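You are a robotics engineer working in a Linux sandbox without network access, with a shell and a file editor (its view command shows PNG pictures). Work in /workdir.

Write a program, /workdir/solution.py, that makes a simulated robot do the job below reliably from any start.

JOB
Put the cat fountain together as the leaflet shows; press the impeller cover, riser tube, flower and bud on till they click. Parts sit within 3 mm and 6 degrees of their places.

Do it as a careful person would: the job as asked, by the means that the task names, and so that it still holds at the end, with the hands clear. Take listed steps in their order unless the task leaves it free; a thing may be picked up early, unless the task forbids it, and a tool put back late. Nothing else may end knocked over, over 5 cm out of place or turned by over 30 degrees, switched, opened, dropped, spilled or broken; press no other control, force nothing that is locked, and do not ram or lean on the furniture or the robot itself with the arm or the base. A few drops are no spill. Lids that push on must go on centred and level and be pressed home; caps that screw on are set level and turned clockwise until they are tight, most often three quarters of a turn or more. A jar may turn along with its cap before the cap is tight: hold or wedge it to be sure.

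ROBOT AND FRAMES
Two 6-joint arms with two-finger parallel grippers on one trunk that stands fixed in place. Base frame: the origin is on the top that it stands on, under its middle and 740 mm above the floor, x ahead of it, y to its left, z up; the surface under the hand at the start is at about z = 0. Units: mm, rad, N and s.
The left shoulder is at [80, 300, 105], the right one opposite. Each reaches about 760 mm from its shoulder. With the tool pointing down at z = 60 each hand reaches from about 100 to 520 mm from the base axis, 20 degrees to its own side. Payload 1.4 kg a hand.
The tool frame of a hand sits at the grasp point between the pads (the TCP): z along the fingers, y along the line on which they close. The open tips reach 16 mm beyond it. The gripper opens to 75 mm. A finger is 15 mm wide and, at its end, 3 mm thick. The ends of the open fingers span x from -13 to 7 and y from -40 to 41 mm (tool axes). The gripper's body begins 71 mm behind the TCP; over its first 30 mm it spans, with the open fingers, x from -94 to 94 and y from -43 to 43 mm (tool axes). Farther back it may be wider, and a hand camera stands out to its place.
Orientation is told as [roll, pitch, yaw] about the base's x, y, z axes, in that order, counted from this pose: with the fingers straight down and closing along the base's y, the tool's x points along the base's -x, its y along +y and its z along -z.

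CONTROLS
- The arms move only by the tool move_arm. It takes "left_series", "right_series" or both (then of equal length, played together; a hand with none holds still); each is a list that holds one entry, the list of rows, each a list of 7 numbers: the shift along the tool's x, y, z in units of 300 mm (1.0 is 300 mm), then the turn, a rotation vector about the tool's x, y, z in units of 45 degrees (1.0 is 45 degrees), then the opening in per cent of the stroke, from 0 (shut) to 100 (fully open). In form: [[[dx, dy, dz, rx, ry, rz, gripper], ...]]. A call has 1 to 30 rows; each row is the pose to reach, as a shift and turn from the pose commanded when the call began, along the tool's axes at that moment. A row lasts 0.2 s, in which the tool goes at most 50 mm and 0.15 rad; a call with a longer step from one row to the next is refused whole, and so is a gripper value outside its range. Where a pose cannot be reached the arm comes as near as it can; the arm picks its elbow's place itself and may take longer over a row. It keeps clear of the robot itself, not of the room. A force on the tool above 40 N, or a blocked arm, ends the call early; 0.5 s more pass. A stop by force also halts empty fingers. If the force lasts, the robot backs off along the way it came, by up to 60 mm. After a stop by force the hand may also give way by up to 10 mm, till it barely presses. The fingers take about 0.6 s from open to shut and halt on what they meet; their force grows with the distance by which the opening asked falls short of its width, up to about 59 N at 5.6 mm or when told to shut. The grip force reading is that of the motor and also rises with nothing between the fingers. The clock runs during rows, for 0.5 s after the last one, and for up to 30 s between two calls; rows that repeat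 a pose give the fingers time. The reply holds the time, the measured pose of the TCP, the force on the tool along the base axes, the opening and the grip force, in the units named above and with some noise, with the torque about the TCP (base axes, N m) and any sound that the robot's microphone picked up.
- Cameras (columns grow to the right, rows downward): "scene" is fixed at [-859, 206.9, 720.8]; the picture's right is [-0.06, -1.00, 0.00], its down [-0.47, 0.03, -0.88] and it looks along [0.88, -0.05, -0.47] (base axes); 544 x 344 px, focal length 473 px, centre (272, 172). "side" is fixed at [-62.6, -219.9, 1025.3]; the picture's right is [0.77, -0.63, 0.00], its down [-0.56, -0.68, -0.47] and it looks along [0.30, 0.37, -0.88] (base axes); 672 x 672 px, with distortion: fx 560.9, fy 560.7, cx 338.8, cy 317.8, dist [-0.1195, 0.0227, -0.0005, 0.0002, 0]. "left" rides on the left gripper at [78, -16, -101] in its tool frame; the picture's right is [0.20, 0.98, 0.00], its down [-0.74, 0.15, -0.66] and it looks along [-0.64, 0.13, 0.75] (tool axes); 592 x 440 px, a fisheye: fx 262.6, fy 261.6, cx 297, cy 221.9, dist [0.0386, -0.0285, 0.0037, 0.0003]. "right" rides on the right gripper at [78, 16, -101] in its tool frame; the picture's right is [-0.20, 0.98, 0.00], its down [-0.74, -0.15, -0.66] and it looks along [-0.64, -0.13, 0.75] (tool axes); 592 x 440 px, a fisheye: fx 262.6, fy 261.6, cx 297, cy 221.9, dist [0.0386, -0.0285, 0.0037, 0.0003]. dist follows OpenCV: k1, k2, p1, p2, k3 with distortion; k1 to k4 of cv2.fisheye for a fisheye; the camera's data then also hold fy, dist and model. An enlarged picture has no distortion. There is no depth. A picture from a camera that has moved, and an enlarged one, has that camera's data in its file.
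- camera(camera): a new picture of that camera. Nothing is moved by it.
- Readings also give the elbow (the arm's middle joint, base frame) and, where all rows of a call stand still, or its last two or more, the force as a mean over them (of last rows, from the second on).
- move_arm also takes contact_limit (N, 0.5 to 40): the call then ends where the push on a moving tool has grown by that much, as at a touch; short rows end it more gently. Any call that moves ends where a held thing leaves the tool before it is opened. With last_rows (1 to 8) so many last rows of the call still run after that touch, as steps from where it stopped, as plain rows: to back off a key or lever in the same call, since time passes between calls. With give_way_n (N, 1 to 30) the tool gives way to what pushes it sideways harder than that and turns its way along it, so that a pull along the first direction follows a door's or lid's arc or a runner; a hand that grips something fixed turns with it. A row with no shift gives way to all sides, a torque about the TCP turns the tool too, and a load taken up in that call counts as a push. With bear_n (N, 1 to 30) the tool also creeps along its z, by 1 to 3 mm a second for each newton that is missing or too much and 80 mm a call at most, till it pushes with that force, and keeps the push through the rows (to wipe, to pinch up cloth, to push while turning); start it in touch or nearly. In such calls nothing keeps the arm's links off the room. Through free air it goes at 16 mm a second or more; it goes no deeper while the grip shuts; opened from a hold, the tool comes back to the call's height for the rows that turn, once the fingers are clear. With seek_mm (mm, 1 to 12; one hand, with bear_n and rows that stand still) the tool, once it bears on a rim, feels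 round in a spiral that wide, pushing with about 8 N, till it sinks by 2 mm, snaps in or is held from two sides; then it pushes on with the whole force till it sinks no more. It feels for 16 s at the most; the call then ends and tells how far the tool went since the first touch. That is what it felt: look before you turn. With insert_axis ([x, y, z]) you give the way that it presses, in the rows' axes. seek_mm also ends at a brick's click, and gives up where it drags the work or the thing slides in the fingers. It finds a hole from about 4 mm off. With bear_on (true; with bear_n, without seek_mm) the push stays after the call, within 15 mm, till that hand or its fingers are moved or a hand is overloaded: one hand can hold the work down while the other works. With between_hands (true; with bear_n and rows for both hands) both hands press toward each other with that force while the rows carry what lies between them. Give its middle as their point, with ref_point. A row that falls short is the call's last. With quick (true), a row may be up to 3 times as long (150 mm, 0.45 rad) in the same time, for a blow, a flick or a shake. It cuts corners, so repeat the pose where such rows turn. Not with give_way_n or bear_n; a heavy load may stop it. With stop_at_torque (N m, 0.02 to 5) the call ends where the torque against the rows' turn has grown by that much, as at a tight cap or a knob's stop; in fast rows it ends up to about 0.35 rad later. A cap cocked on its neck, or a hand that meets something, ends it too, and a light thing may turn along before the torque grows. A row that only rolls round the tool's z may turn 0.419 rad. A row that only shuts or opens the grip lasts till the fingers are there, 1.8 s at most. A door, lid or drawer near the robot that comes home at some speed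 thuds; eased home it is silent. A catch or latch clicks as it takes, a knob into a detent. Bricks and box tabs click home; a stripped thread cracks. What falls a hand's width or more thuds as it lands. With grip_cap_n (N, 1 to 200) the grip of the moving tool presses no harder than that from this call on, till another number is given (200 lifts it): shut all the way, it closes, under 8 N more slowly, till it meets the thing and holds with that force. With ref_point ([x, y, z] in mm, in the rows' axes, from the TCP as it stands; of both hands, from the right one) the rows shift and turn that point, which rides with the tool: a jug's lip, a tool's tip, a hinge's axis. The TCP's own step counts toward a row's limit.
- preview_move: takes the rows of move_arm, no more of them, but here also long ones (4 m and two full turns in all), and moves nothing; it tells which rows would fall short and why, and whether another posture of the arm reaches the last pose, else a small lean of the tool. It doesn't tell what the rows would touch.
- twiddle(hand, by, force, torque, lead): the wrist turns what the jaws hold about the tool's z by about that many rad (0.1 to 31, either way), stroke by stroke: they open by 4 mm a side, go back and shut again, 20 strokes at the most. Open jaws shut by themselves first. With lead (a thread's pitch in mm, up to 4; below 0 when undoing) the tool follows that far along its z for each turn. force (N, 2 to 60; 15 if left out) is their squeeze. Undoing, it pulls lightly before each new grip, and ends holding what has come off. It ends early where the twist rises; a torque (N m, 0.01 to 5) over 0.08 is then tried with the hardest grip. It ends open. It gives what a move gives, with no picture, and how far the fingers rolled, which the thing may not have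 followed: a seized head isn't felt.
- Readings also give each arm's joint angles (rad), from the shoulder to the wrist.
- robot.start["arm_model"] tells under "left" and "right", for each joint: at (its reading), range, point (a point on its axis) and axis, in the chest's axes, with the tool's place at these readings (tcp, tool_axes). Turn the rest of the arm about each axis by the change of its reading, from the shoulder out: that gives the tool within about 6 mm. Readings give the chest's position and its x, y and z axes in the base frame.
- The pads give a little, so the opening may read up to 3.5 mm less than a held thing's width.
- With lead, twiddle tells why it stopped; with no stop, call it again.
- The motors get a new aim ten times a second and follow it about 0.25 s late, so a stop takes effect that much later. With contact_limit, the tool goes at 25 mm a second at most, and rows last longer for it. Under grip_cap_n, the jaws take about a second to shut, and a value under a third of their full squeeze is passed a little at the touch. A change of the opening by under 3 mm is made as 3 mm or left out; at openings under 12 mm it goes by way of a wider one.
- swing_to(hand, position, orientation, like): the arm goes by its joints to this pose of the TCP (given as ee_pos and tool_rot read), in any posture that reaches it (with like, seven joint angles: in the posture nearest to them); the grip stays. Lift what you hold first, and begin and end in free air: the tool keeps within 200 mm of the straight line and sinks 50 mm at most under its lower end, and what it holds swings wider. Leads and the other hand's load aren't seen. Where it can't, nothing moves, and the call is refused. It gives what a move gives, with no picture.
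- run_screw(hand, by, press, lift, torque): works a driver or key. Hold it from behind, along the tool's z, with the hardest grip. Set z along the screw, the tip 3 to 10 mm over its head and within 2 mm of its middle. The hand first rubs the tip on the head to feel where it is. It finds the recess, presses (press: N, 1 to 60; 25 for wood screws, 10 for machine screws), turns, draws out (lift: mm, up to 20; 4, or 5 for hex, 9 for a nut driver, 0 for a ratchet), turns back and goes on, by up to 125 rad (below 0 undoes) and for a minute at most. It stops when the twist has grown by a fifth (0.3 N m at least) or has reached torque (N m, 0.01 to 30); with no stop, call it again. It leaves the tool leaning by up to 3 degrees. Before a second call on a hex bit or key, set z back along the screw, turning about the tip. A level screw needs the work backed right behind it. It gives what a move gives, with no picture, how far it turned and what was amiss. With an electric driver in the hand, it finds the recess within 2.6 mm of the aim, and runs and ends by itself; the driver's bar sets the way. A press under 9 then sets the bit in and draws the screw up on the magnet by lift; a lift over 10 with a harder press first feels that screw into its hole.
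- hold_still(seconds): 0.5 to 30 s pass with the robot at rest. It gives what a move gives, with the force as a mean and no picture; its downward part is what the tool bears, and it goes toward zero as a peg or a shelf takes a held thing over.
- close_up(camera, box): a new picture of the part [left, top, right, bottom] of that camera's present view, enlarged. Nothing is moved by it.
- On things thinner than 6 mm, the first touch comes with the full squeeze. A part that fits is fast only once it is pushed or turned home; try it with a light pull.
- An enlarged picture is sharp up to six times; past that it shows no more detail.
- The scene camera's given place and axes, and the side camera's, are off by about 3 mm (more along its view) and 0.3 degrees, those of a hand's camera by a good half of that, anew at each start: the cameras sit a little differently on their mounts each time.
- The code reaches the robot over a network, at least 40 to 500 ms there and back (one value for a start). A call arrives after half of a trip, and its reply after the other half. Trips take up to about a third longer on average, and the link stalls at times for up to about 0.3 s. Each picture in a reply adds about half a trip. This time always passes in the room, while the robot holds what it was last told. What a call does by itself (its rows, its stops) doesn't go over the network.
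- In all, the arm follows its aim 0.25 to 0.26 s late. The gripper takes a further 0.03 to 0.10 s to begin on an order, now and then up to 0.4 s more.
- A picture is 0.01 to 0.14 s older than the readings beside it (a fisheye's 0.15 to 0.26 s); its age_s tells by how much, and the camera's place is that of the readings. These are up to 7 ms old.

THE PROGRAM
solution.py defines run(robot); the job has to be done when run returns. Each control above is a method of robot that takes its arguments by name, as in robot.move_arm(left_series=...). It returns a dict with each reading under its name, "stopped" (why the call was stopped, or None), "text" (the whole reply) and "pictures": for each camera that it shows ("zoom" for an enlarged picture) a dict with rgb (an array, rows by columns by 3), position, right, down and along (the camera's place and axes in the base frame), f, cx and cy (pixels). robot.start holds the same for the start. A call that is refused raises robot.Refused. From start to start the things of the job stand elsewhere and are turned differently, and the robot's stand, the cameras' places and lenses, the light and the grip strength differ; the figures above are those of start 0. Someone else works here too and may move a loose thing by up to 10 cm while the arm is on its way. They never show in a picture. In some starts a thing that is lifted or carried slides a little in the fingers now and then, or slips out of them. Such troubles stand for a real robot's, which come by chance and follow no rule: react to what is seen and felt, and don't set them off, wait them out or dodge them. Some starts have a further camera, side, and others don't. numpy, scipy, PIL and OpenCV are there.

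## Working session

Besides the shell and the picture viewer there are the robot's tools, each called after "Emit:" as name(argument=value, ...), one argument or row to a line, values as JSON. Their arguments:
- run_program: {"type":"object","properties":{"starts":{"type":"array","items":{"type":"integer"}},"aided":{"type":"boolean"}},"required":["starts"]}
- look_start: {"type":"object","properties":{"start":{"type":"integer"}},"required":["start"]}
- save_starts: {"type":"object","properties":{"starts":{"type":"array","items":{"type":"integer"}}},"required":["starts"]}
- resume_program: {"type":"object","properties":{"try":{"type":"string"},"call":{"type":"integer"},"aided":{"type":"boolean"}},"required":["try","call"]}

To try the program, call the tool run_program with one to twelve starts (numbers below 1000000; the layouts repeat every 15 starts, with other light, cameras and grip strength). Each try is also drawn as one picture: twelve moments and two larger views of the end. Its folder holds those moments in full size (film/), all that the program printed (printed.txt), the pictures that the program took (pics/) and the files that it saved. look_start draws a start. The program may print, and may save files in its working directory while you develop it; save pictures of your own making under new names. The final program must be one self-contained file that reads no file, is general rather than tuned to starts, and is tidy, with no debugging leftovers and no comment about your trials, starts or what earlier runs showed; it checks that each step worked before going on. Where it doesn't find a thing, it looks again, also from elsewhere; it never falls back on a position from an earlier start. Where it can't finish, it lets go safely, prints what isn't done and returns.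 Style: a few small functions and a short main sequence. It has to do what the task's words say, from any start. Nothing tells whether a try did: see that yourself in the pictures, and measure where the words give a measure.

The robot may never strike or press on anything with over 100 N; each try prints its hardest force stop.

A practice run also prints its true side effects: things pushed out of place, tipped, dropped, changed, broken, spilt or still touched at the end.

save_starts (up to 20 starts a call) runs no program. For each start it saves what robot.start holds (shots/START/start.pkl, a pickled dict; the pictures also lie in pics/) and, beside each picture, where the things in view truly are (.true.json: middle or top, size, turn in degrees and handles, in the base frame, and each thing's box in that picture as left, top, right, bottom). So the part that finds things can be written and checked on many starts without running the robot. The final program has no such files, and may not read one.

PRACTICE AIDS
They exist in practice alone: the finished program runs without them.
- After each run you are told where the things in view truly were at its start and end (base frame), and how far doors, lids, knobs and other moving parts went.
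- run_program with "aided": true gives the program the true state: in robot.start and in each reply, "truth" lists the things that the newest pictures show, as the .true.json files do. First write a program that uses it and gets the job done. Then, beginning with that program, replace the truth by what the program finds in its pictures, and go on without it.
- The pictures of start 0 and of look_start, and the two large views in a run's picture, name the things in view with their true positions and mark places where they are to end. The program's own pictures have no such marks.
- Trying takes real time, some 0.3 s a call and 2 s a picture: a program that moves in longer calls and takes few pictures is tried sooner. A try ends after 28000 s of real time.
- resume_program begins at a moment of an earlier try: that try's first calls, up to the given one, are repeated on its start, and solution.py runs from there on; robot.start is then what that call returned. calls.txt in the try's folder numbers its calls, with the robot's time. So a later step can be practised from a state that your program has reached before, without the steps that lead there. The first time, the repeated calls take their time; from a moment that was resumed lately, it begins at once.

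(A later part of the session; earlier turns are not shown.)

```bash
cd /workdir && cat src/c_parts.py src/d_see.py
```

```text
# ---------------------------------------------------------------- the parts

def slab(length, width, corner, low, high, wall=0, x=0, y=0, yaw=0, dome=0):
    """An upright prism with rounded corners, hollow if it has a wall. One without height is a marking."""
    return [(x, y, yaw, length / 2 - corner, width / 2 - corner, corner, low, high, wall or np.inf, dome)]


def disc(radius, low, high, inner=0, x=0, dome=0):
    return slab(2 * radius, 2 * radius, radius, low, high, inner and radius - inner, x, dome=dome)


def around(count, shape, centre=0, phase=0):
    """Copies of the shape, evenly spaced round a point on the x axis."""
    return [(*apply(place(centre, yaw=turn), np.array([x, y, 0]))[:2], yaw + turn, *rest)
            for x, y, yaw, *rest in shape for turn in (np.arange(count) + phase) * 2 * np.pi / count]


def sieve(z):
    return around(2, disc(1.8, z, z, x=54) + around(6, disc(1.8, z, z, x=9), 54) + around(12, disc(1.8, z, z, x=18), 54))


SHAPES = {
    'basin': slab(190, 150, 29.5, 0, 96, 4) + slab(182, 142, 25.5, 0, 8)
    + around(2, slab(6, 87, 0, 8, 66.5, x=88) + slab(37, 6, 0, 8, 66.5, y=68))
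    + around(2, slab(3, 50, 0, 8, 16, x=39.4) + slab(29, 3, 0, 8, 16, x=26.4, y=23.5) + slab(29, 3, 0, 8, 16, x=26.4, y=-23.5), -21),
    'pump': slab(74, 42, 5.2, 0, 30) + disc(11.9, 30, 35.4, 7.2, x=-15) + disc(6, 30, 42.1, x=21) + disc(3.9, 44.1, 44.1, x=21),
    'impeller': disc(6.7, 1, 17.3) + disc(9.8, 17.3, 19.4) + disc(3, 19.4, 28) + around(3, slab(19.55, 1.5, 0, 19.4, 28)),
    'cover': disc(16, 0, 18.7) + disc(15.5, 18.7, 20.6) + around(6, disc(1.4, 20.8, 20.8, x=5)) + around(12, disc(1.4, 20.8, 20.8, x=10.5)),
    'sleeve': disc(23.5, 0.5, 23.5, 16.7),
    'tube': disc(9, 0, 94, 6.3),
    'deck': slab(179, 139, 24, 0, 4) + disc(16, 4, 22, 9.6) + around(2, disc(27.7, 4, 9, 25.5, x=54)) + sieve(4.2),
    'filter': disc(24.4, 0, 15.5) + disc(21, 16.2, 16.2) + disc(5.2, 16.3, 16.3),
    'dish': slab(192, 152, 30, 9.1, 16, 2) + slab(194, 154, 31, 6, 9.1) + disc(15.7, 9.1, 25, 10) + sieve(9.2)
    + slab(180, 140, 25, 0, 6, 3),
    'flower': disc(13, 0, 15) + disc(16, 15, 19) + around(8, disc(9.5, 15, 19, x=17.5), phase=0.5)
    + disc(6, 19, 27) + disc(4.4, 29, 29),
    'bud': disc(11.5, 0, 18, dome=8.5) + disc(11.4, 7, 7),
    'leaflet': slab(282, 1, 0, 0, 420, x=-48, y=132.5, yaw=1.221) + slab(282, 1, 0, 0, 420, x=48, y=132.5, yaw=-1.221),
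    'stand': slab(130, 60, 0, 0, 5.5) + disc(10, 5.5, 12.5, 7.2, x=-32) + disc(5, 5.5, 24, x=32),
}
WEIGHTS = {'pump': 1.5, 'deck': 1.3, 'dish': 1.9}                     # N; the other parts weigh next to nothing
SPIN = {'impeller': 25, 'cover': 25, 'flower': 20, 'tube': 0}         # degrees by which the pattern on a round part may be off
TURNS = {'pump': 1, 'deck': 2, 'dish': 2, 'basin': 1, 'stand': 1}     # how many ways round a part fits; the others are round
TIPPED = {'impeller': 78, 'cover': 90, 'sleeve': 90, 'tube': 90, 'filter': 90, 'flower': 47, 'bud': 90}   # degrees, when toppled


def depth(shape, points):
    """How far the points lie outside the shape."""
    px, py, pz = np.moveaxis(points, -1, 0)[..., None]
    x, y, yaw, a, b, r, low, high, wall, dome = shape[shape[:, 7] > shape[:, 6]].T
    u = abs((px - x) * np.cos(yaw) + (py - y) * np.sin(yaw)) - a
    v = abs((py - y) * np.cos(yaw) - (px - x) * np.sin(yaw)) - b
    side = np.hypot(np.maximum(u, 0), np.maximum(v, 0)) + np.minimum(np.maximum(u, v), 0) - r
    u, v = np.maximum(side, -side - wall), np.maximum(low - pz, pz - high + dome)
    return (np.hypot(np.maximum(u, 0), np.maximum(v, 0)) + np.minimum(np.maximum(u, v), 0)).min(-1)


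def rim(a, b, r, count):
    """Points round a rounded rectangle, each with the way out."""
    for k in range(count):
        out, then = (np.array([np.cos(t), np.sin(t), 0]) for t in (k + np.array([0.5, 1.5])) * 2 * np.pi / count)
        corner, run = np.sign(out) * [a, b, 0], (np.sign(then) - np.sign(out)) * [a, b, 0]
        if r or count > 40:
            yield corner + r * out, out
        for share in np.linspace(0, 1, int(1.6 * norm(run) ** 0.5) + 2)[1:-1] if count <= 40 else ():
            yield corner + r * unit(out + then) + share * run, unit(out + then)


def outline(shape):
    """Points on a shape's sharp edges, with their direction, and on its sides, with the way that these face."""
    found, none = [], np.zeros(3)
    for x, y, yaw, a, b, r, low, high, wall, dome in shape:
        own = []
        for radius, sign in [(r, 1), (r - wall, -1)][:1 + (wall < np.inf)]:
            for p, out in rim(a, b, radius, 4 * int(np.clip(radius, 1, 10))):
                for z, inward in {high: -1, low: 1}.items() if not dome else [(low, 1)]:
                    own.append((p + z * UP, np.cross(UP, out), none, sign * out + inward * UP))
        for p, out in rim(a, b, r, 48):
            own += [(p + z * UP, none, out, out) for z in np.linspace(low, high - dome, int(1.6 * (high - low) ** 0.5))[1:-1]]
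            own += [(p * np.cos(t) + (high - dome + dome * np.sin(t)) * UP, none,
                     unit(dome * np.cos(t) * out + r * np.sin(t) * UP), out) for t in np.arange(0.04, 1.5, 0.07) if dome]
        found += list(apply(place(yaw=yaw), np.array(own)) + [(x, y, 0), none, none, none])
    points, along, facing, beside = np.array(found).transpose(1, 0, 2)
    bare = depth(shape, points + 0.3 * beside) > 0
    return points[bare], along[bare], facing[bare]


class Part:
    """A thing in the room: its shape and where it is."""

    def __init__(self, kind, T, shape=None):
        self.kind, self.pose, self.shape = kind, T, np.array(shape or SHAPES[kind], float)
        self.outline = outline(self.shape)
        self.height = self.shape[:, 7].max()
        self.radius = norm(self.outline[0] - self.height / 2 * UP, axis=1).max()

    def at(self, T):
        twin = copy.copy(self)
        twin.pose = T
        return twin

    def middle(self):
        return apply(self.pose, self.height / 2 * UP)

    def points(self):
        return apply(self.pose, self.outline[0])

    def top(self):
        return self.points()[:, 2].max()

    def resting(self, angle):
        """Its pose on the table when it is tipped by that many degrees, with its middle over the origin."""
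        T = pose(turn=(np.radians(angle), 0, 0)) @ place(z=-self.height / 2)
        return place(z=-self.at(T).points()[:, 2].min()) @ T if angle else place()

    def doubt(self, far, lean=0.4, spun=True):
        """How it may be off, if it has slid that far on what it rests on: a spread and its frame."""
        x, y, z = self.pose[2, :3]
        spin = (SPIN if spun else {}).get(self.kind, 0.5 * max(far, 3))
        if abs(z) > 0.8:
            return (far, far, min(far, 1.7), lean, lean, spin), self.pose
        spread = (5, 2, 15, 0.3, 2, 0.3) if self.kind == 'leaflet' else (far, 1.7, far, 2, 1.5 * far, spin)
        return spread, self.pose @ place(z=self.height / 2, yaw=np.arctan2(-x, y))

    def joined(self, others):
        """One part made of this one and the upright others."""
        shape = list(self.shape)
        for other in others:
            T = inv(self.pose) @ other.pose
            shape += [(*apply(T, np.array([x, y, 0]))[:2], yaw + yaw_of(T), a, b, r, low + T[2, 3], high + T[2, 3], wall, dome)
                      for x, y, yaw, a, b, r, low, high, wall, dome in other.shape]
        return Part(self.kind, self.pose, shape)


def distance(parts, points, most=60):
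    """How far each point lies from the nearest of the parts."""
    least = np.full(points.shape[:-1], float(most))
    for part in parts:
        near = norm(points - part.middle(), axis=-1) < part.radius + most
        if near.any():
            least[near] = np.minimum(least[near], depth(part.shape, apply(inv(part.pose), points[near])))
    return least


def in_sight(parts, points, eye):
    """Which of the points no part hides from the eye."""
    gone, free = np.full(len(points), 0.7), np.ones(len(points), bool)
    way, length = unit(eye - points), norm(eye - points, axis=1)
    for _ in range(70):
        on = np.flatnonzero(free & (gone < length))
        if not len(on):
            break
        gap = distance(parts, points[on] + way[on] * gone[on, None])
        free[on], gone[on] = gap > -0.08, gone[on] + np.maximum(gap, np.minimum(1 + 0.04 * gone[on], 2.8))
    return free


# ---------------------------------------------------------------- measuring

# Shares of a spread within which a fit seeks, one after the other till it is content.
SEARCHES = [(1,) * 6, (0.3,) * 6, (0.3,) * 5 + (1,), (1, 1, 1, 0.3, 0.3, 0.3), (0.3,) * 4 + (1, 0.3), (0.3, 0.3, 0.3, 0.5, 0.5, 1)]


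def edges_in(view, part, parts):
    """The part's edge points that the view shows, and their directions, in the part's frame."""
    points, along, facing = part.outline
    sight = unit(apply(inv(part.pose), view.pose[:3, 3]) - points)
    keep = np.flatnonzero(abs((facing * sight).sum(1)) <= np.where(facing[:, 2] > 0, 0.04, 0.066 * norm(sight[:, :2], axis=1)))
    keep = keep[view.shows(apply(part.pose, points[keep]))]
    keep = keep[in_sight(parts, apply(part.pose, points[keep]), view.pose[:3, 3])]
    return points[keep], (along + np.cross(facing, sight))[keep]


def trace(view, part, parts, reach):
    """Seeks up to reach mm across each of the part's edges for the four strongest steps in colour.

    Returns how each edge point moves with the part's pose, the steps' offsets (mm) and weights, and a pixel's size.
    """
    points, along = edges_in(view, part, parts)
    spots = view.project(apply(part.pose, points))
    along = unit(view.project(apply(part.pose, points + 0.01 * along)) - spots)
    across = along[:, ::-1] * [1, -1]
    slope = np.stack([((view.project(apply(part.pose, points + 0.01 * e)) - spots) * across).sum(1) for e in np.eye(3)], 1)
    pixel, slope = 0.01 / norm(slope, axis=1), unit(slope)
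    step = np.maximum(reach / 30 / pixel, 0.4)[:, None]
    image = view.tones(0.6 * max(np.median([*step.flat, 1]), 1.2))
    line = spots[:, None] + (step * np.arange(-32, 33))[..., None] * across[:, None]
    colour = sum(sample(image, line + k * (np.maximum(step, 1) * along)[:, None]) for k in (-1.5, 0, 1.5)) / 3
    change = norm(colour[:, 2:] - colour[:, :-2], axis=2)
    before, here, after = change[:, :-2], change[:, 1:-1], change[:, 2:]
    offset = (np.arange(-30, 31) + 0.5 * (after - before) / np.maximum(2 * here - before - after, 1e-6)) * step
    weight = here ** 2 / (here ** 2 + 0.2 ** 2) * (here > before) * (here >= after) * (abs(offset) < reach / pixel[:, None] + 2)
    best = np.argsort(-weight, axis=1)[:, :4]
    return (np.c_[slope, np.cross(points, slope)], np.take_along_axis(offset, best, 1) * pixel[:, None],
            np.take_along_axis(weight, best, 1), pixel)


def likeness(part, view, parts, moves, blur):
    """For each of the moves of the part (twists in its frame), how well the view's edges run along its own."""
    points, along = edges_in(view, part, parts)
    points, along = points[::1 + len(points) // 250], along[::1 + len(points) // 250]
    turns = Rotation.from_rotvec(moves[:, 3:]).as_matrix().transpose(0, 2, 1)
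    spots, ahead = (view.project(apply(part.pose, p @ turns + moves[:, None, :3])) for p in (points, points + 0.01 * along))
    size = max(blur * view.lens['f'] / norm(part.middle() - view.pose[:3, 3]), 0.7)
    grain = sample(cv2.GaussianBlur(view.grain(), (0, 0), size), spots) * size
    return ((grain @ [1, -1j]) * (unit(ahead - spots) @ [1, 1j]) ** 2).real.sum(1)


def settle(part, views, parts, start, basis, x):
    """Draws the part's edges onto the nearest in the views, from the pose start moved by basis @ x. Returns the share that is met."""
    part.pose = start @ pose(*(basis @ x).reshape(2, 3))
    for reach in (2.5, 1):
        slope, offset, weight, pixel = (np.concatenate(v) for v in zip(*(trace(v, part, parts, reach) for v in views)))
        if len(pixel) < 12:
            return 0
        slope = slope @ np.array([twist(inv(part.pose) @ start @ pose(*(basis @ (x + 1e-4 * e)).reshape(2, 3))) for e in np.eye(6)]).T * 1e4
        offset, width = offset + (slope @ x)[:, None], np.hypot(reach / 12, 0.6 * pixel)
        for blur in (4, 4, 3, 3, 2, 2, 2, 2, 3):
            share = weight / (1 + ((offset - (slope @ x)[:, None]) / (blur * width[:, None])) ** 2) ** 2
            target, trust = offset[np.arange(len(share)), share.argmax(1)], share.max(1) / width ** 2 / 6
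            x = np.linalg.solve(slope.T * trust @ slope + np.eye(6), slope.T @ (trust * target))
        part.pose = start @ pose(*(basis @ x).reshape(2, 3))
    return share.max(1).mean()


def fit(part, views, parts, spread, frame, searches=SEARCHES[:1]):
    """Moves the part till its edges lie on those in the views. Returns the share of them that is found there.

    spread tells how far it may be off: mm along and degrees about the axes of frame.
    """
    start, rng, parts = part.pose, np.random.default_rng(0), [part] + [p for p in parts if p is not part]
    F, found = inv(start) @ frame, (0, start)
    basis = np.array([twist(F @ pose(*(1e-4 * e).reshape(2, 3)) @ inv(F)) * 1e4
                      for e in np.diag(np.r_[spread[:3], np.radians(spread[3:])])]).T
    for scope in np.array(searches):
        doubt, best = max(*(scope * spread)[:3], np.radians(max((scope * spread)[3:5])) * part.radius), np.zeros((1, 6))
        part.pose = start
        for size in (1, 0.3, 0.1)[:2 + (doubt > 2.5)]:
            tries = best + size * scope * rng.normal(size=(1 + int(2000 / len(views) / len(best)), *best.shape))
            tries = np.vstack([best, tries.reshape(-1, 6)])
            score = sum(likeness(part, view, parts, tries @ basis.T, max(doubt * size / 3, 0.25)) for view in views)
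            best = tries[np.argsort(score.max() * (tries ** 2).sum(1) / 100 - score)[:10]]
        share = settle(part, views, parts, start, basis, best[0])
        found = max(found, (share, part.pose), key=lambda pair: pair[0])
        if found[0] > 0.62:
            break
    share, part.pose = found
    return share


def matches(views):
    """Features that two views share: the two views' numbers and the two rays, for each."""
    sift, features, found = cv2.SIFT_create(1200, contrastThreshold=0.02), [], []
    for view in views:
        keys, codes = sift.detectAndCompute(cv2.cvtColor(view.rgb, cv2.COLOR_RGB2GRAY), None)
        ways = rays(view.lens, np.array([key.pt for key in keys]) - 0.25)
        keep = view.shows(apply(view.pose, ways))
        features.append((ways[keep], np.sqrt(codes / codes.sum(1, keepdims=True))[keep]))
    for (i, (u, a)), (j, (v, b)) in itertools.combinations(enumerate(features), 2):
        if min(len(u), len(v)) < 8:
            continue
        alike = a @ b.T
        other, (second, first) = alike.argmax(1), 1 - np.sort(alike, 1)[:, -2:].T
        v = v[other]
        skew = np.cross(u @ views[i].pose[:3, :3].T, v @ views[j].pose[:3, :3].T) @ unit((views[i].pose - views[j].pose)[:3, 3])
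        good = (first < 0.6 * second) & (alike.argmax(0)[other] == np.arange(len(u))) & (abs(skew) < 0.2)
        found += [(i, j, p, q) for p, q in zip(u[good], v[good])]
    return [np.array(column) for column in zip(*found)]


def calibrate(arms, views):
    """Finds the arms' errors: those with which the rays to shared features meet."""
    i, j, u, v = matches(views)
    crowd = 1 + np.bincount(i * len(views) + j)[i * len(views) + j] / 15

    def misses(x):
        for arm, sizes in zip(arms, x.reshape(2, -1)):
            arm.correct(sizes)
        for view in views:
            view.pose = view.arm.hand(view.links) @ view.arm.mount
        C = np.array([view.pose for view in views])
        p, q, base = np.einsum('nab,nb->na', C[i, :3, :3], u), np.einsum('nab,nb->na', C[j, :3, :3], v), (C[i] - C[j])[:, :3, 3]
        return (np.cross(p, q) * base).sum(1) / np.hypot(norm(np.cross(base, p), axis=1), norm(np.cross(base, q), axis=1))

    x = np.zeros(36)
    for scale in np.r_[np.geomspace(0.08, 0.002, 22), [0.002] * 4]:
        miss = misses(x)
        slope = np.array([misses(x + 1e-4 * e) - miss for e in np.eye(36)]) * 1e4
        trust = 1 / (1 + (miss / scale) ** 2) ** 2 / scale ** 2 / crowd
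        x -= np.linalg.solve(slope * trust @ slope.T + np.eye(36), slope @ (trust * miss) + x)
    return int((abs(misses(x)) < 0.003).sum())
```

```bash
cd /workdir && cat src/e_plan.py src/f_find.py
```

```text
# ---------------------------------------------------------------- planning

# Where a part is gripped: the spot (x, y, height of the fingertips), the width there, the force, the headings that fit.
# A rough hold serves only to fetch the part from afar.
Hold = collections.namedtuple('Hold', 'spot width force headings rough', defaults=((0,), False))
HOLDS = {
    'pump': [Hold((0, 0, 13), 42, 40, (0, 180)), Hold((9, 0, 13), 42, 40, (180,)), Hold((21, 0, 31.5), 12, 55, range(0, 360, 30), True)],
    'impeller': [Hold((0, 0, 17), 19.5, 25)],
    'cover': [Hold((0, 0, 5), 32, 50)],
    'sleeve': [Hold((0, 0, 7), 47, 5)],
    'tube': [Hold((0, 0, 34), 18, 55)],
    'deck': [Hold((0, 0, 9.5), 32, 55, range(0, 180, 15))],
    'filter': [Hold((0, 0, 6), 49, 25)],
    'dish': [Hold((0, 0, 11.5), 32, 55, range(0, 180, 15))],
    'flower': [Hold((0, 0, 20), 12, 55)],
    'bud': [Hold((0, 0, 2.5), 23, 50)],
}
Grasp = collections.namedtuple('Grasp', 'arm pose width force rough cost')


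def grasps(arm, part):
    """The ways to hold the part, with the hand's pose in the part's frame. A toppled one is taken by the very tips."""
    toppled = lean_of(part.pose) > 25
    tilts = (-53, -46, -39, -32, -20, 0, 20, 32, 39, 46, 53, *range(70, 291, 20)) if toppled else \
        (0, 6, 12, 18, 24, 32, 40, 46, 50, 53, -10, -20, -30, -40)
    for spot, width, force, headings, rough in HOLDS[part.kind]:
        for heading, tilt in itertools.product(headings, tilts):
            t = np.radians(tilt)
            rise, back = (3, 13) if toppled else (8 * np.cos(t) + 6 * abs(np.sin(t)), 8)
            G = place(*spot, np.radians(heading)) @ pose((0, 0, rise), (0, -t, 0)) @ place(z=back)
            yield Grasp(arm, G, width, force, rough or abs(tilt) > 32, 0 if toppled else (tilt / 15) ** 2 + 4 * rough)


def gap(width):
    return min(width + 18, 75)


def crowding(arm, q, T, balls, things):
    """How near the arm comes to the things and the table with its hand at T; infinite if it touches."""
    hand, links = np.c_[apply(T, balls[:, :3]), balls[:, 3]], arm.arm_balls(q)
    own, other = np.vstack([hand, links]), arm.other.parked
    room = np.minimum(distance(things, own[:, :3], 70), own[:, 2])
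    room = np.minimum(room, (cdist(own[:, :3], other[:, :3]) - other[:, 3] - 15).min(1))
    room[:len(hand)] = np.minimum(room[:len(hand)], cdist(hand[:, :3], links[:3, :3]).min(1) - 45)
    room -= own[:, 3]
    return np.inf if room.min() < 0 else 12 * np.exp(-(room + 14 * (norm(own[:, :3] - T[:3, 3], axis=1) < 45)).min() / 7)


def strain(q):
    """How near a posture lies to the ends of the wrist's travel and of the arm's reach."""
    return (q[5] / 1.8) ** 4 + q[4] ** 2 + 4 * np.exp((q[3] - LIMITS[1, 3]) / 0.08) + 30 * np.exp((STRAIGHT - q[2]) / 0.15)


def hidden(part, eye, things):
    """From 0 to 1, how much one of the large things comes between the part and the eye."""
    return 1 - max(distance([thing for thing in things if thing.radius > 60], np.linspace(part.middle(), eye, 40)[8:], 12).min(), 0) / 12


def best_turn(grasp, part, T, lift, things):
    """The best of the hand's poses that hold the part at T, as (cost, pose); it has to be free to rise by lift."""
    arm, best, balls, count = grasp.arm, (np.inf, None), grasp.arm.hand_balls(gap(grasp.width)), TURNS.get(part.kind, 24)
    others, part = [thing for thing in things if thing is not part], part.at(T)
    for k in range(count):
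        hand = T @ place(yaw=2 * np.pi * k / count) @ grasp.pose
        cost = 5 * sum(norm((hand - failed)[:3, 3]) < 60 and norm((hand - failed)[:3, :3]) < 0.7 for failed in arm.failures)
        for P, worth in (place(z=lift) @ hand, 15), (hand, 6):
            q = arm.solve(P, 0.045)
            cost += np.inf if q is None else strain(q)
            if cost < best[0]:
                cost += crowding(arm, q, P, balls, [*others, part]) + worth * hidden(part, (P @ arm.mount)[:3, 3], others)
        if cost < best[0]:
            best = cost, hand
    return best


def options(candidates, part, T, lift, things):
    """Those of the numbered grasps that work at T, each with its cost and the hand's pose."""
    found = {k: best_turn(grasp, part, T, lift, things) for k, grasp in candidates.items()}
    return {k: way for k, way in found.items() if way[1] is not None}


def hover(arm, T, height):
    """The pose that far above T, or as far above as the arm gets."""
    return next((place(z=z) @ T for z in np.arange(height, 0, -2) if arm.solve(place(z=z) @ T, 0.01) is not None), T)


def column(arm, T, balls, level):
    """Postures that raise the hand from T till all of it is above the level, leaning outward where it has to."""
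    path = []
    for _ in range(60):
        if (apply(T, balls[:, :3])[:, 2] - balls[:, 3]).min() > level:
            break
        q = arm.solve(place(z=15) @ T)
        if q is None:
            T = pose(T[:3, 3], 0.04 * unit(np.cross((T - arm.foot)[:3, 3], UP))) @ pose(-T[:3, 3]) @ T
        else:
            T, path = place(z=15) @ T, path + [q]
    return path


def route(arm, goal, things):
    """Postures that lead up and over everything, and those that then lead down to the goal."""
    balls, rng = arm.hand_balls(max(arm.grip, arm.opening)), np.random.default_rng(0)
    if arm.load:
        points = apply(arm.held, arm.load.outline[0][::1 + len(arm.load.outline[0]) // 150])
        balls, things = np.vstack([balls, np.c_[points, 0 * points[:, 0]]]), [thing for thing in things if thing is not arm.load]

    def crowd(q):
        return crowding(arm, q, arm.hand(arm.links(q)), balls, things)

    def climb(T):
        path = column(arm, T, balls, max(thing.top() for thing in things if thing.height < 100) + 25)
        return [q for k, q in itertools.takewhile(lambda step: step[0] < 2 or crowd(step[1]) < np.inf, enumerate(path))]

    if arm.solve(goal, 0) is None:
        raise Trouble('the %s arm does not reach' % arm.name)
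    up, down = [arm.q] + climb(arm.hand()), climb(goal)[::-1] + [arm.solve(goal, 0)]
    a, b = up[-1], down[0]
    ends = [(q, min(crowd(q), 12)) for q in (a, b)]
    for attempt in range(400):
        pull, scatter = rng.random() * min(attempt / 8, 1) * np.array([0, 1, 1, 1, 1, 0]), min(attempt / 200, 0.5)
        stops = [a, *(q + pull * (PARK - q) + scatter * rng.normal(size=6) for q in (0.85 * a + 0.15 * b, 0.15 * a + 0.85 * b)), b]
        stops[1:3] = np.clip(stops[1:3], LIMITS[0] + 0.03, LIMITS[1] - 0.03)
        path = [q for u, v in zip(stops, stops[1:]) for q in between(u, v, 0.6)]
        if all(crowd(q) <= max(0.5 + attempt / 100, *(1.2 * c for end, c in ends if norm(q - end) < 0.25), 0) for q in path[:-1]):
            return up[1:] + path, down[1:]
    raise Trouble('the %s arm finds no free way' % arm.name)


def free_spots(part, things, table, near):
    """Upright poses on the table with room for the part, the roomy ones near the given point first."""
    size = part.radius if lean_of(part.pose) > 25 else norm(part.outline[0][:, :2], axis=1).max()
    room = distance([thing for thing in things if thing is not part], table + 5 * UP, size + 50) - size
    order = np.argsort(norm(table - near, axis=1) - 6 * room)
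    taken = []
    for point in table[order][room[order] > 15]:
        if all(norm(point - other) > 45 for other in taken):
            taken.append(point)
            yield from (place(*point, yaw_of(part.pose) + turn) for turn in (0, 1, -1, 2, -2)[:5 if part.kind in TURNS else 1])


def cheapest(every, here, there, weight):
    """The cost and the number of the best grasp that works both here and there."""
    return min([(here[k][0] + there[k][0] + weight * every[k].cost, k) for k in here if k in there], default=(np.inf, None))


def plan_carry(arms, part, seat, lift, things, table):
    """The next carry on an upright part's way to its seat: the grasp, the hand's pose, and a stop on the table if one is needed."""
    every = dict(enumerate(grasp for arm in arms for grasp in grasps(arm, part)))
    first = options(every, part, part.pose, 30, things)
    last = options({k: grasp for k, grasp in every.items() if not grasp.rough}, part, seat, lift, things)
    if not first or not last:
        raise Trouble('no hand reaches the %s' % (part.kind if last else 'place of the ' + part.kind))
    ranks = [sorted((way[0] + weight * every[k].cost, k) for k, way in ways.items())[:10] for ways, weight in ((first, 1), (last, 3))]
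    (cost, choice), stop = cheapest(every, first, last, 3), None
    for count, spot in enumerate(free_spots(part, things, table, 0.7 * seat[:3, 3] + 0.3 * part.pose[:3, 3])):
        if cost < DETOUR + ranks[0][0][0] + ranks[1][0][0] + 1 + count / 3:
            break
        there = options({k: every[k] for _, k in ranks[0] + ranks[1]}, part, spot, 30, things)
        (to, k), (on, _) = cheapest(every, first, there, 1), cheapest(every, there, last, 3)
        if DETOUR + to + on < cost:
            cost, choice, stop = DETOUR + to + on, k, spot
    if choice is None:
        raise Trouble('there is no way to bring the %s to its place' % part.kind)
    return every[choice], first[choice][1], stop


def plan_righting(arms, part, things, table):
    """A carry that stands a toppled part up, or nearly so, or else lays it down where it can be stood up."""
    every = dict(enumerate(grasp for arm in arms for grasp in grasps(arm, part)))
    first = options(every, part, part.pose, 30, things)
    steep = {k: grasp for k, grasp in every.items() if lean_of(grasp.pose) < 54}
    spots = list(itertools.islice(free_spots(part, things, table, part.middle() * [0, 0.5, 0] + [380, 0, 0]), 12))
    found = []
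    for angle, turn, extra in [(0, 0, 0), *((20, turn, 10) for turn in range(6) if part.height < 25),
                               *((TIPPED.get(part.kind, 0), turn, 25) for turn in range(6))]:
        for spot in spots if min(found, default=[np.inf])[0] > extra + 10 else ():
            stop = spot @ place(yaw=turn) @ part.resting(angle)
            cost, k = cheapest(every, first, options({k: every[k] for k in first}, part, stop, 30, things), 0)
            if k is not None and (angle < 25 or options(steep, part, stop, 30, things)):
                found.append((cost + extra, len(found), k, stop))
    if not found:
        raise Trouble('there is no way to stand the %s up' % part.kind)
    _, _, k, stop = min(found)
    return every[k], first[k][1], stop


def far_holds(part):
    """Ways to pinch a far part with the hand rolled so that its camera clears the table: the hand's pose, the opening, the way in.

    They are told from the table under the part's middle, with x ahead. The flower is taken by a petal, the sleeve by its wall.
    """
    width, top = HOLDS[part.kind][-1].width, np.ptp(part.points()[:, 2])
    for tilt, roll, side in grid(np.radians((56, 60, 63, 66)), [1.57] if part.kind == 'flower' else (0.35, 0.6, 0.75, 0.9), (1, -1)):
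        turn = pose(turn=(0, -tilt, 0)) @ place(yaw=roll * side)
        if part.kind == 'flower':
            tips, opening, entry = (-16, 0, 17 * np.sin(tilt)), 28, (-22, 0, 2)
        elif part.kind == 'sleeve' and lean_of(part.pose) < 25:
            tips, opening, entry = 22 * side * unit(turn[:3, 1] * [1, 1, 0]) + (3.5, 0, 16.7), 25, (0, 0, 24)
        else:
            tips, opening, entry = (4, 0, 0.7 * top), width + 10, (-8, 0, top)
        yield pose(tips) @ turn @ place(z=16), opening, np.array(entry), 4 * roll - 8 * tilt * (roll > 1)


def plan_drag(arms, part, things):
    """How to draw a part nearer that is too far off to be grasped; None if it need not or cannot be.

    Returns the arm, the hand's pose at the part, the fingers' opening, the shift from which it comes in and that by which it draws.
    """
    arm = min(arms, key=lambda arm: norm(arm.foot[:3, 3] - part.middle()))
    x, y, _ = part.middle() - arm.foot[:3, 3]
    ahead = place(*part.middle()[:2], part.points()[:, 2].min(), np.arctan2(y, x))
    others, best = [thing for thing in things if thing is not part], (np.inf, None)
    for hold, opening, entry, extra in far_holds(part) if np.hypot(x, y) > REACH else ():
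        for heading, bearing, end in grid((0, -0.3, 0.3), (0, -0.5, 0.5), (-60, -15)):
            frame, cost = ahead @ place(yaw=heading), extra + 2 * abs(heading) + 2 * abs(bearing) + end / 10
            pull = (ahead @ place(yaw=bearing))[:3, 0] * (REACH + end - np.hypot(x, y)) / np.cos(bearing)
            for shift in (pose(share * pull + (4 - ahead[2, 3]) * UP) for share in np.linspace(0, 1, 5) if cost < best[0]):
                hand, room = shift @ frame @ hold, distance(others, apply(shift, part.points())).min()
                q = arm.solve(hand) if room > 8 and arm.solve(place(z=entry[2]) @ hand, 0) is not None else None
                cost += np.inf if q is None else (strain(q) + crowding(arm, q, hand, arm.hand_balls(opening), others) + 100 / room) / 3
            if cost < best[0]:
                best = cost, (arm, frame @ hold, opening, frame[:3, :3] @ entry, pull)
    return best[1]


REACH = 675                                            # mm from its foot up to which an arm grasps what is on the table
DETOUR = 8
PARK = np.array([0.6, -0.4, 0.15, -0.15, 0, 0])
SURVEY = [(0, -0.1, -0.2, -0.15, 0, 0), (0.6, -0.47, 0.28, -0.31, 0.1, -1.1), (0.16, -0.33, -0.27, -0.12, 0.17, -1.9),
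          (-0.76, -0.2, 0.25, -0.2, 0.67, -1.9), (-0.6, -0.2, 0, -0.15, -0.3, -0.3), (-0.34, -0.26, 0.07, -0.23, 0.26, 1.2),
          (0.6, -0.3, 0.2, -0.2, -0.6, 1.85), (-0.55, 0.5, -1.08, -0.12, 0.21, 1.9), (-0.83, -0.06, 0, -0.3, -0.27, 1.85),
          (-0.89, -0.03, 0.06, -0.28, 0.37, 1.6)]
# gates: the heights over its seat at which a part has to get past a rim.
Step = collections.namedtuple('Step', 'kind host seat gates clicks', defaults=(False,))
STEPS = [Step('pump', 'basin', (-21, 0, 8), [8]), Step('impeller', 'pump', (-15, 0, 19), [16.5]),
         Step('cover', 'pump', (-15, 0, 30), [17, 5.5], True), Step('sleeve', 'cover', (0, 0, 0), [21]),
         Step('tube', 'pump', (21, 0, 30), [14], True), Step('deck', 'tube', (0, 0, 28), [62, 30]),
         Step('filter', 'deck', (-54, 0, 4), [5]), Step('filter', 'deck', (54, 0, 4), [5]),
         Step('dish', 'tube', (0, 0, 52), [36, 6]), Step('flower', 'tube', (0, 0, 82), [12.5], True),
         Step('bud', 'flower', (0, 0, 22), [7.5], True)]
TRUNK = disc(50, 0, 70) + disc(34, 70, 600)
FOOT = slab(76, 204, 0, 0, 22) + disc(55, 22, 150)


# ---------------------------------------------------------------- finding

# The logarithms of red to green, green to blue and green, less those of the table's wood.
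WOOD, PALE, BLACK, BLUE, GREEN, YELLOW, SKY = range(7)
PALETTE = np.array([(0, 0, 0), (-0.22, -0.31, 0.35), (-0.22, -0.32, -0.75), (-0.68, -0.72, -0.1), (-0.58, 0.55, 0),
                    (-0.04, 0.75, 0.5), (-0.42, -0.4, 0.5)])
LOOKS = {'basin': (88, PALE), 'dish': (10, PALE, SKY, BLACK), 'deck': (3, PALE, SKY), 'tube': (50, GREEN), 'stand': (3, SKY),
         'pump': (17, BLACK), 'filter': (10, BLACK), 'flower': (17, PALE), 'sleeve': (17, BLUE), 'cover': (10, PALE),
         'bud': (10, YELLOW), 'impeller': (17, PALE), 'leaflet': (3, PALE)}     # the height at which each shows best; its colours


def tint(rgb):
    return np.log(rgb + 6.0) @ [[1, 0, 0], [-1, 1, 1], [0, -1, 0]]


def wood_tint(views):
    points = grid(np.arange(100, 500, 15), np.arange(-400, 400, 15), [0])
    tints = np.vstack([tint(sample(view.rgb, view.project(points[view.shows(points)]))) for view in views])
    return np.median(tints[tints[:, :2].sum(1) > 0.45], axis=0)


class Chart:
    """A map of the table: which colours the views show at each spot, at any height."""

    def __init__(self, views, low=(-120, -900), high=(930, 900), cell=3):
        self.views, self.cell, self.layers = views, cell, {}
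        self.area = np.dstack(np.meshgrid(*(np.arange(a, b, cell) for a, b in zip(low, high)), [0.0], indexing='ij'))
        scale = np.array([1, 0.7, 0.15])
        self.colours = [cdist((tint(view.rgb).reshape(-1, 3) - view.arm.wood) * scale, PALETTE * scale).argmin(1)
                        .reshape(view.rgb.shape[:2]) for view in views]
        wood = cv2.morphologyEx(np.uint8(self.layer(3)[..., WOOD] > 0.5), cv2.MORPH_OPEN, np.ones((7, 7)))
        border = max(cv2.findContours(wood, cv2.RETR_EXTERNAL, cv2.CHAIN_APPROX_SIMPLE)[0], key=cv2.contourArea)
        self.table = stamp(0 * wood, border[:, 0, ::-1])

    def layer(self, z):
        if z not in self.layers:
            points = self.area.reshape(-1, 3) + z * UP
            votes = np.zeros((len(points), len(PALETTE)), np.float32)
            for view, colours in zip(self.views, self.colours):
                shown = np.flatnonzero(view.shows(points))
                column, row = np.rint(view.project(points[shown])).astype(int).T
                votes[shown, colours[row, column]] += (norm(points[shown] - view.pose[:3, 3], axis=1) / 400) ** -3
            self.layers[z] = (votes / (votes.sum(1, keepdims=True) + 0.2)).reshape(*self.area.shape[:2], -1)
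        return self.layers[z]

    def spots(self):
        """Points before the robot that lie well within the table's edges."""
        inner = cv2.distanceTransform(self.table, cv2.DIST_L2, 3) * self.cell > 125
        points = self.area[::8, ::8][inner[::8, ::8]]
        return points[(points[:, 0] > 110) & (points[:, 0] < 560) & (abs(points[:, 1]) < 510)]

    def guesses(self, part, z, colours, others, count):
        """The likeliest poses of a part that rests as this one does: its colour within its outline, bare wood around."""
        layer, taken = self.layer(z), np.zeros(self.area.shape[:2], np.uint8)
        for thing in others:
            stamp(taken, (thing.points() - self.area[0, 0]) / self.cell)
        bare = np.maximum(np.minimum(layer[..., WOOD] * 3, 1), taken)
        filled = self.table * (1 - bare) * np.minimum(layer[..., colours].sum(2) * 3, 1)
        size, band = int(part.radius / self.cell) + 8, np.ones((2 * round(8 / self.cell) + 1,) * 2)
        turns = [0] if part.kind not in TURNS and abs(part.pose[2, 2]) > 0.99 else np.arange(0, np.pi, max(6 / part.radius, 0.05))
        scores = []
        for turn in turns:
            inside = stamp(np.zeros((2 * size + 1,) * 2, np.float32), apply(place(yaw=turn), part.points()) / self.cell + size)
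            beside = cv2.dilate(inside, band) - inside
            scores.append(cv2.filter2D(filled, -1, inside / inside.sum()) ** 2 * cv2.filter2D(bare, -1, beside / beside.sum()) ** 3)
        score, turn = np.max(scores, 0), np.take(turns, np.argmax(scores, 0))
        for _ in range(count):
            best = np.unravel_index(score.argmax(), score.shape)
            yield score[best], place(*self.area[best], turn[best]) @ part.pose
            score[norm(self.area - self.area[best], axis=2) < part.radius] = -1


def stamp(image, points):
    return cv2.fillConvexPoly(image, cv2.convexHull(np.int32(points[:, 1::-1] * 16)), 1, shift=4)


def best_views(part, views, things, count):
    def worth(view):
        return len(edges_in(view, part, [part] + things)[0]) / norm(part.middle() - view.pose[:3, 3]) ** 2

    return sorted(views, key=worth)[-count:]


def find(model, chart, things, angles=(0,), inside=()):
    """The model at the pose that the chart and its views show best, tipped by one of the angles, or None."""
    best, kind = (0.02, None), model.kind
    colours = list({colour for part in (model, *inside) for colour in LOOKS[part.kind][1:]})
    for angle in (90,) if kind == 'leaflet' else angles:
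        rest = model.at(place(z=6 * (kind == 'tube' and not angle)) @ model.resting(angle))
        z = min(LOOKS[kind][0], 10 if angle else np.inf)
        for score, T in chart.guesses(rest, z, colours, things, 4):
            if score * 0.7 < best[0]:
                break
            views, pivot = best_views(model.at(T), chart.views, things, 4), T @ inv(rest.pose)
            for turn in (0, np.pi)[:1 + (TURNS.get(kind) == 1 or kind in TIPPED and angle > 0)]:
                part = model.at(pivot @ place(yaw=turn) @ rest.pose)
                share = fit(part, views, things, *part.doubt(5))
                worth = score * share ** 2 * (0.8 if angle else 1)
                if (share > SURE or kind == 'leaflet') and worth > best[0]:
                    best = worth, part
    return best[1]
```

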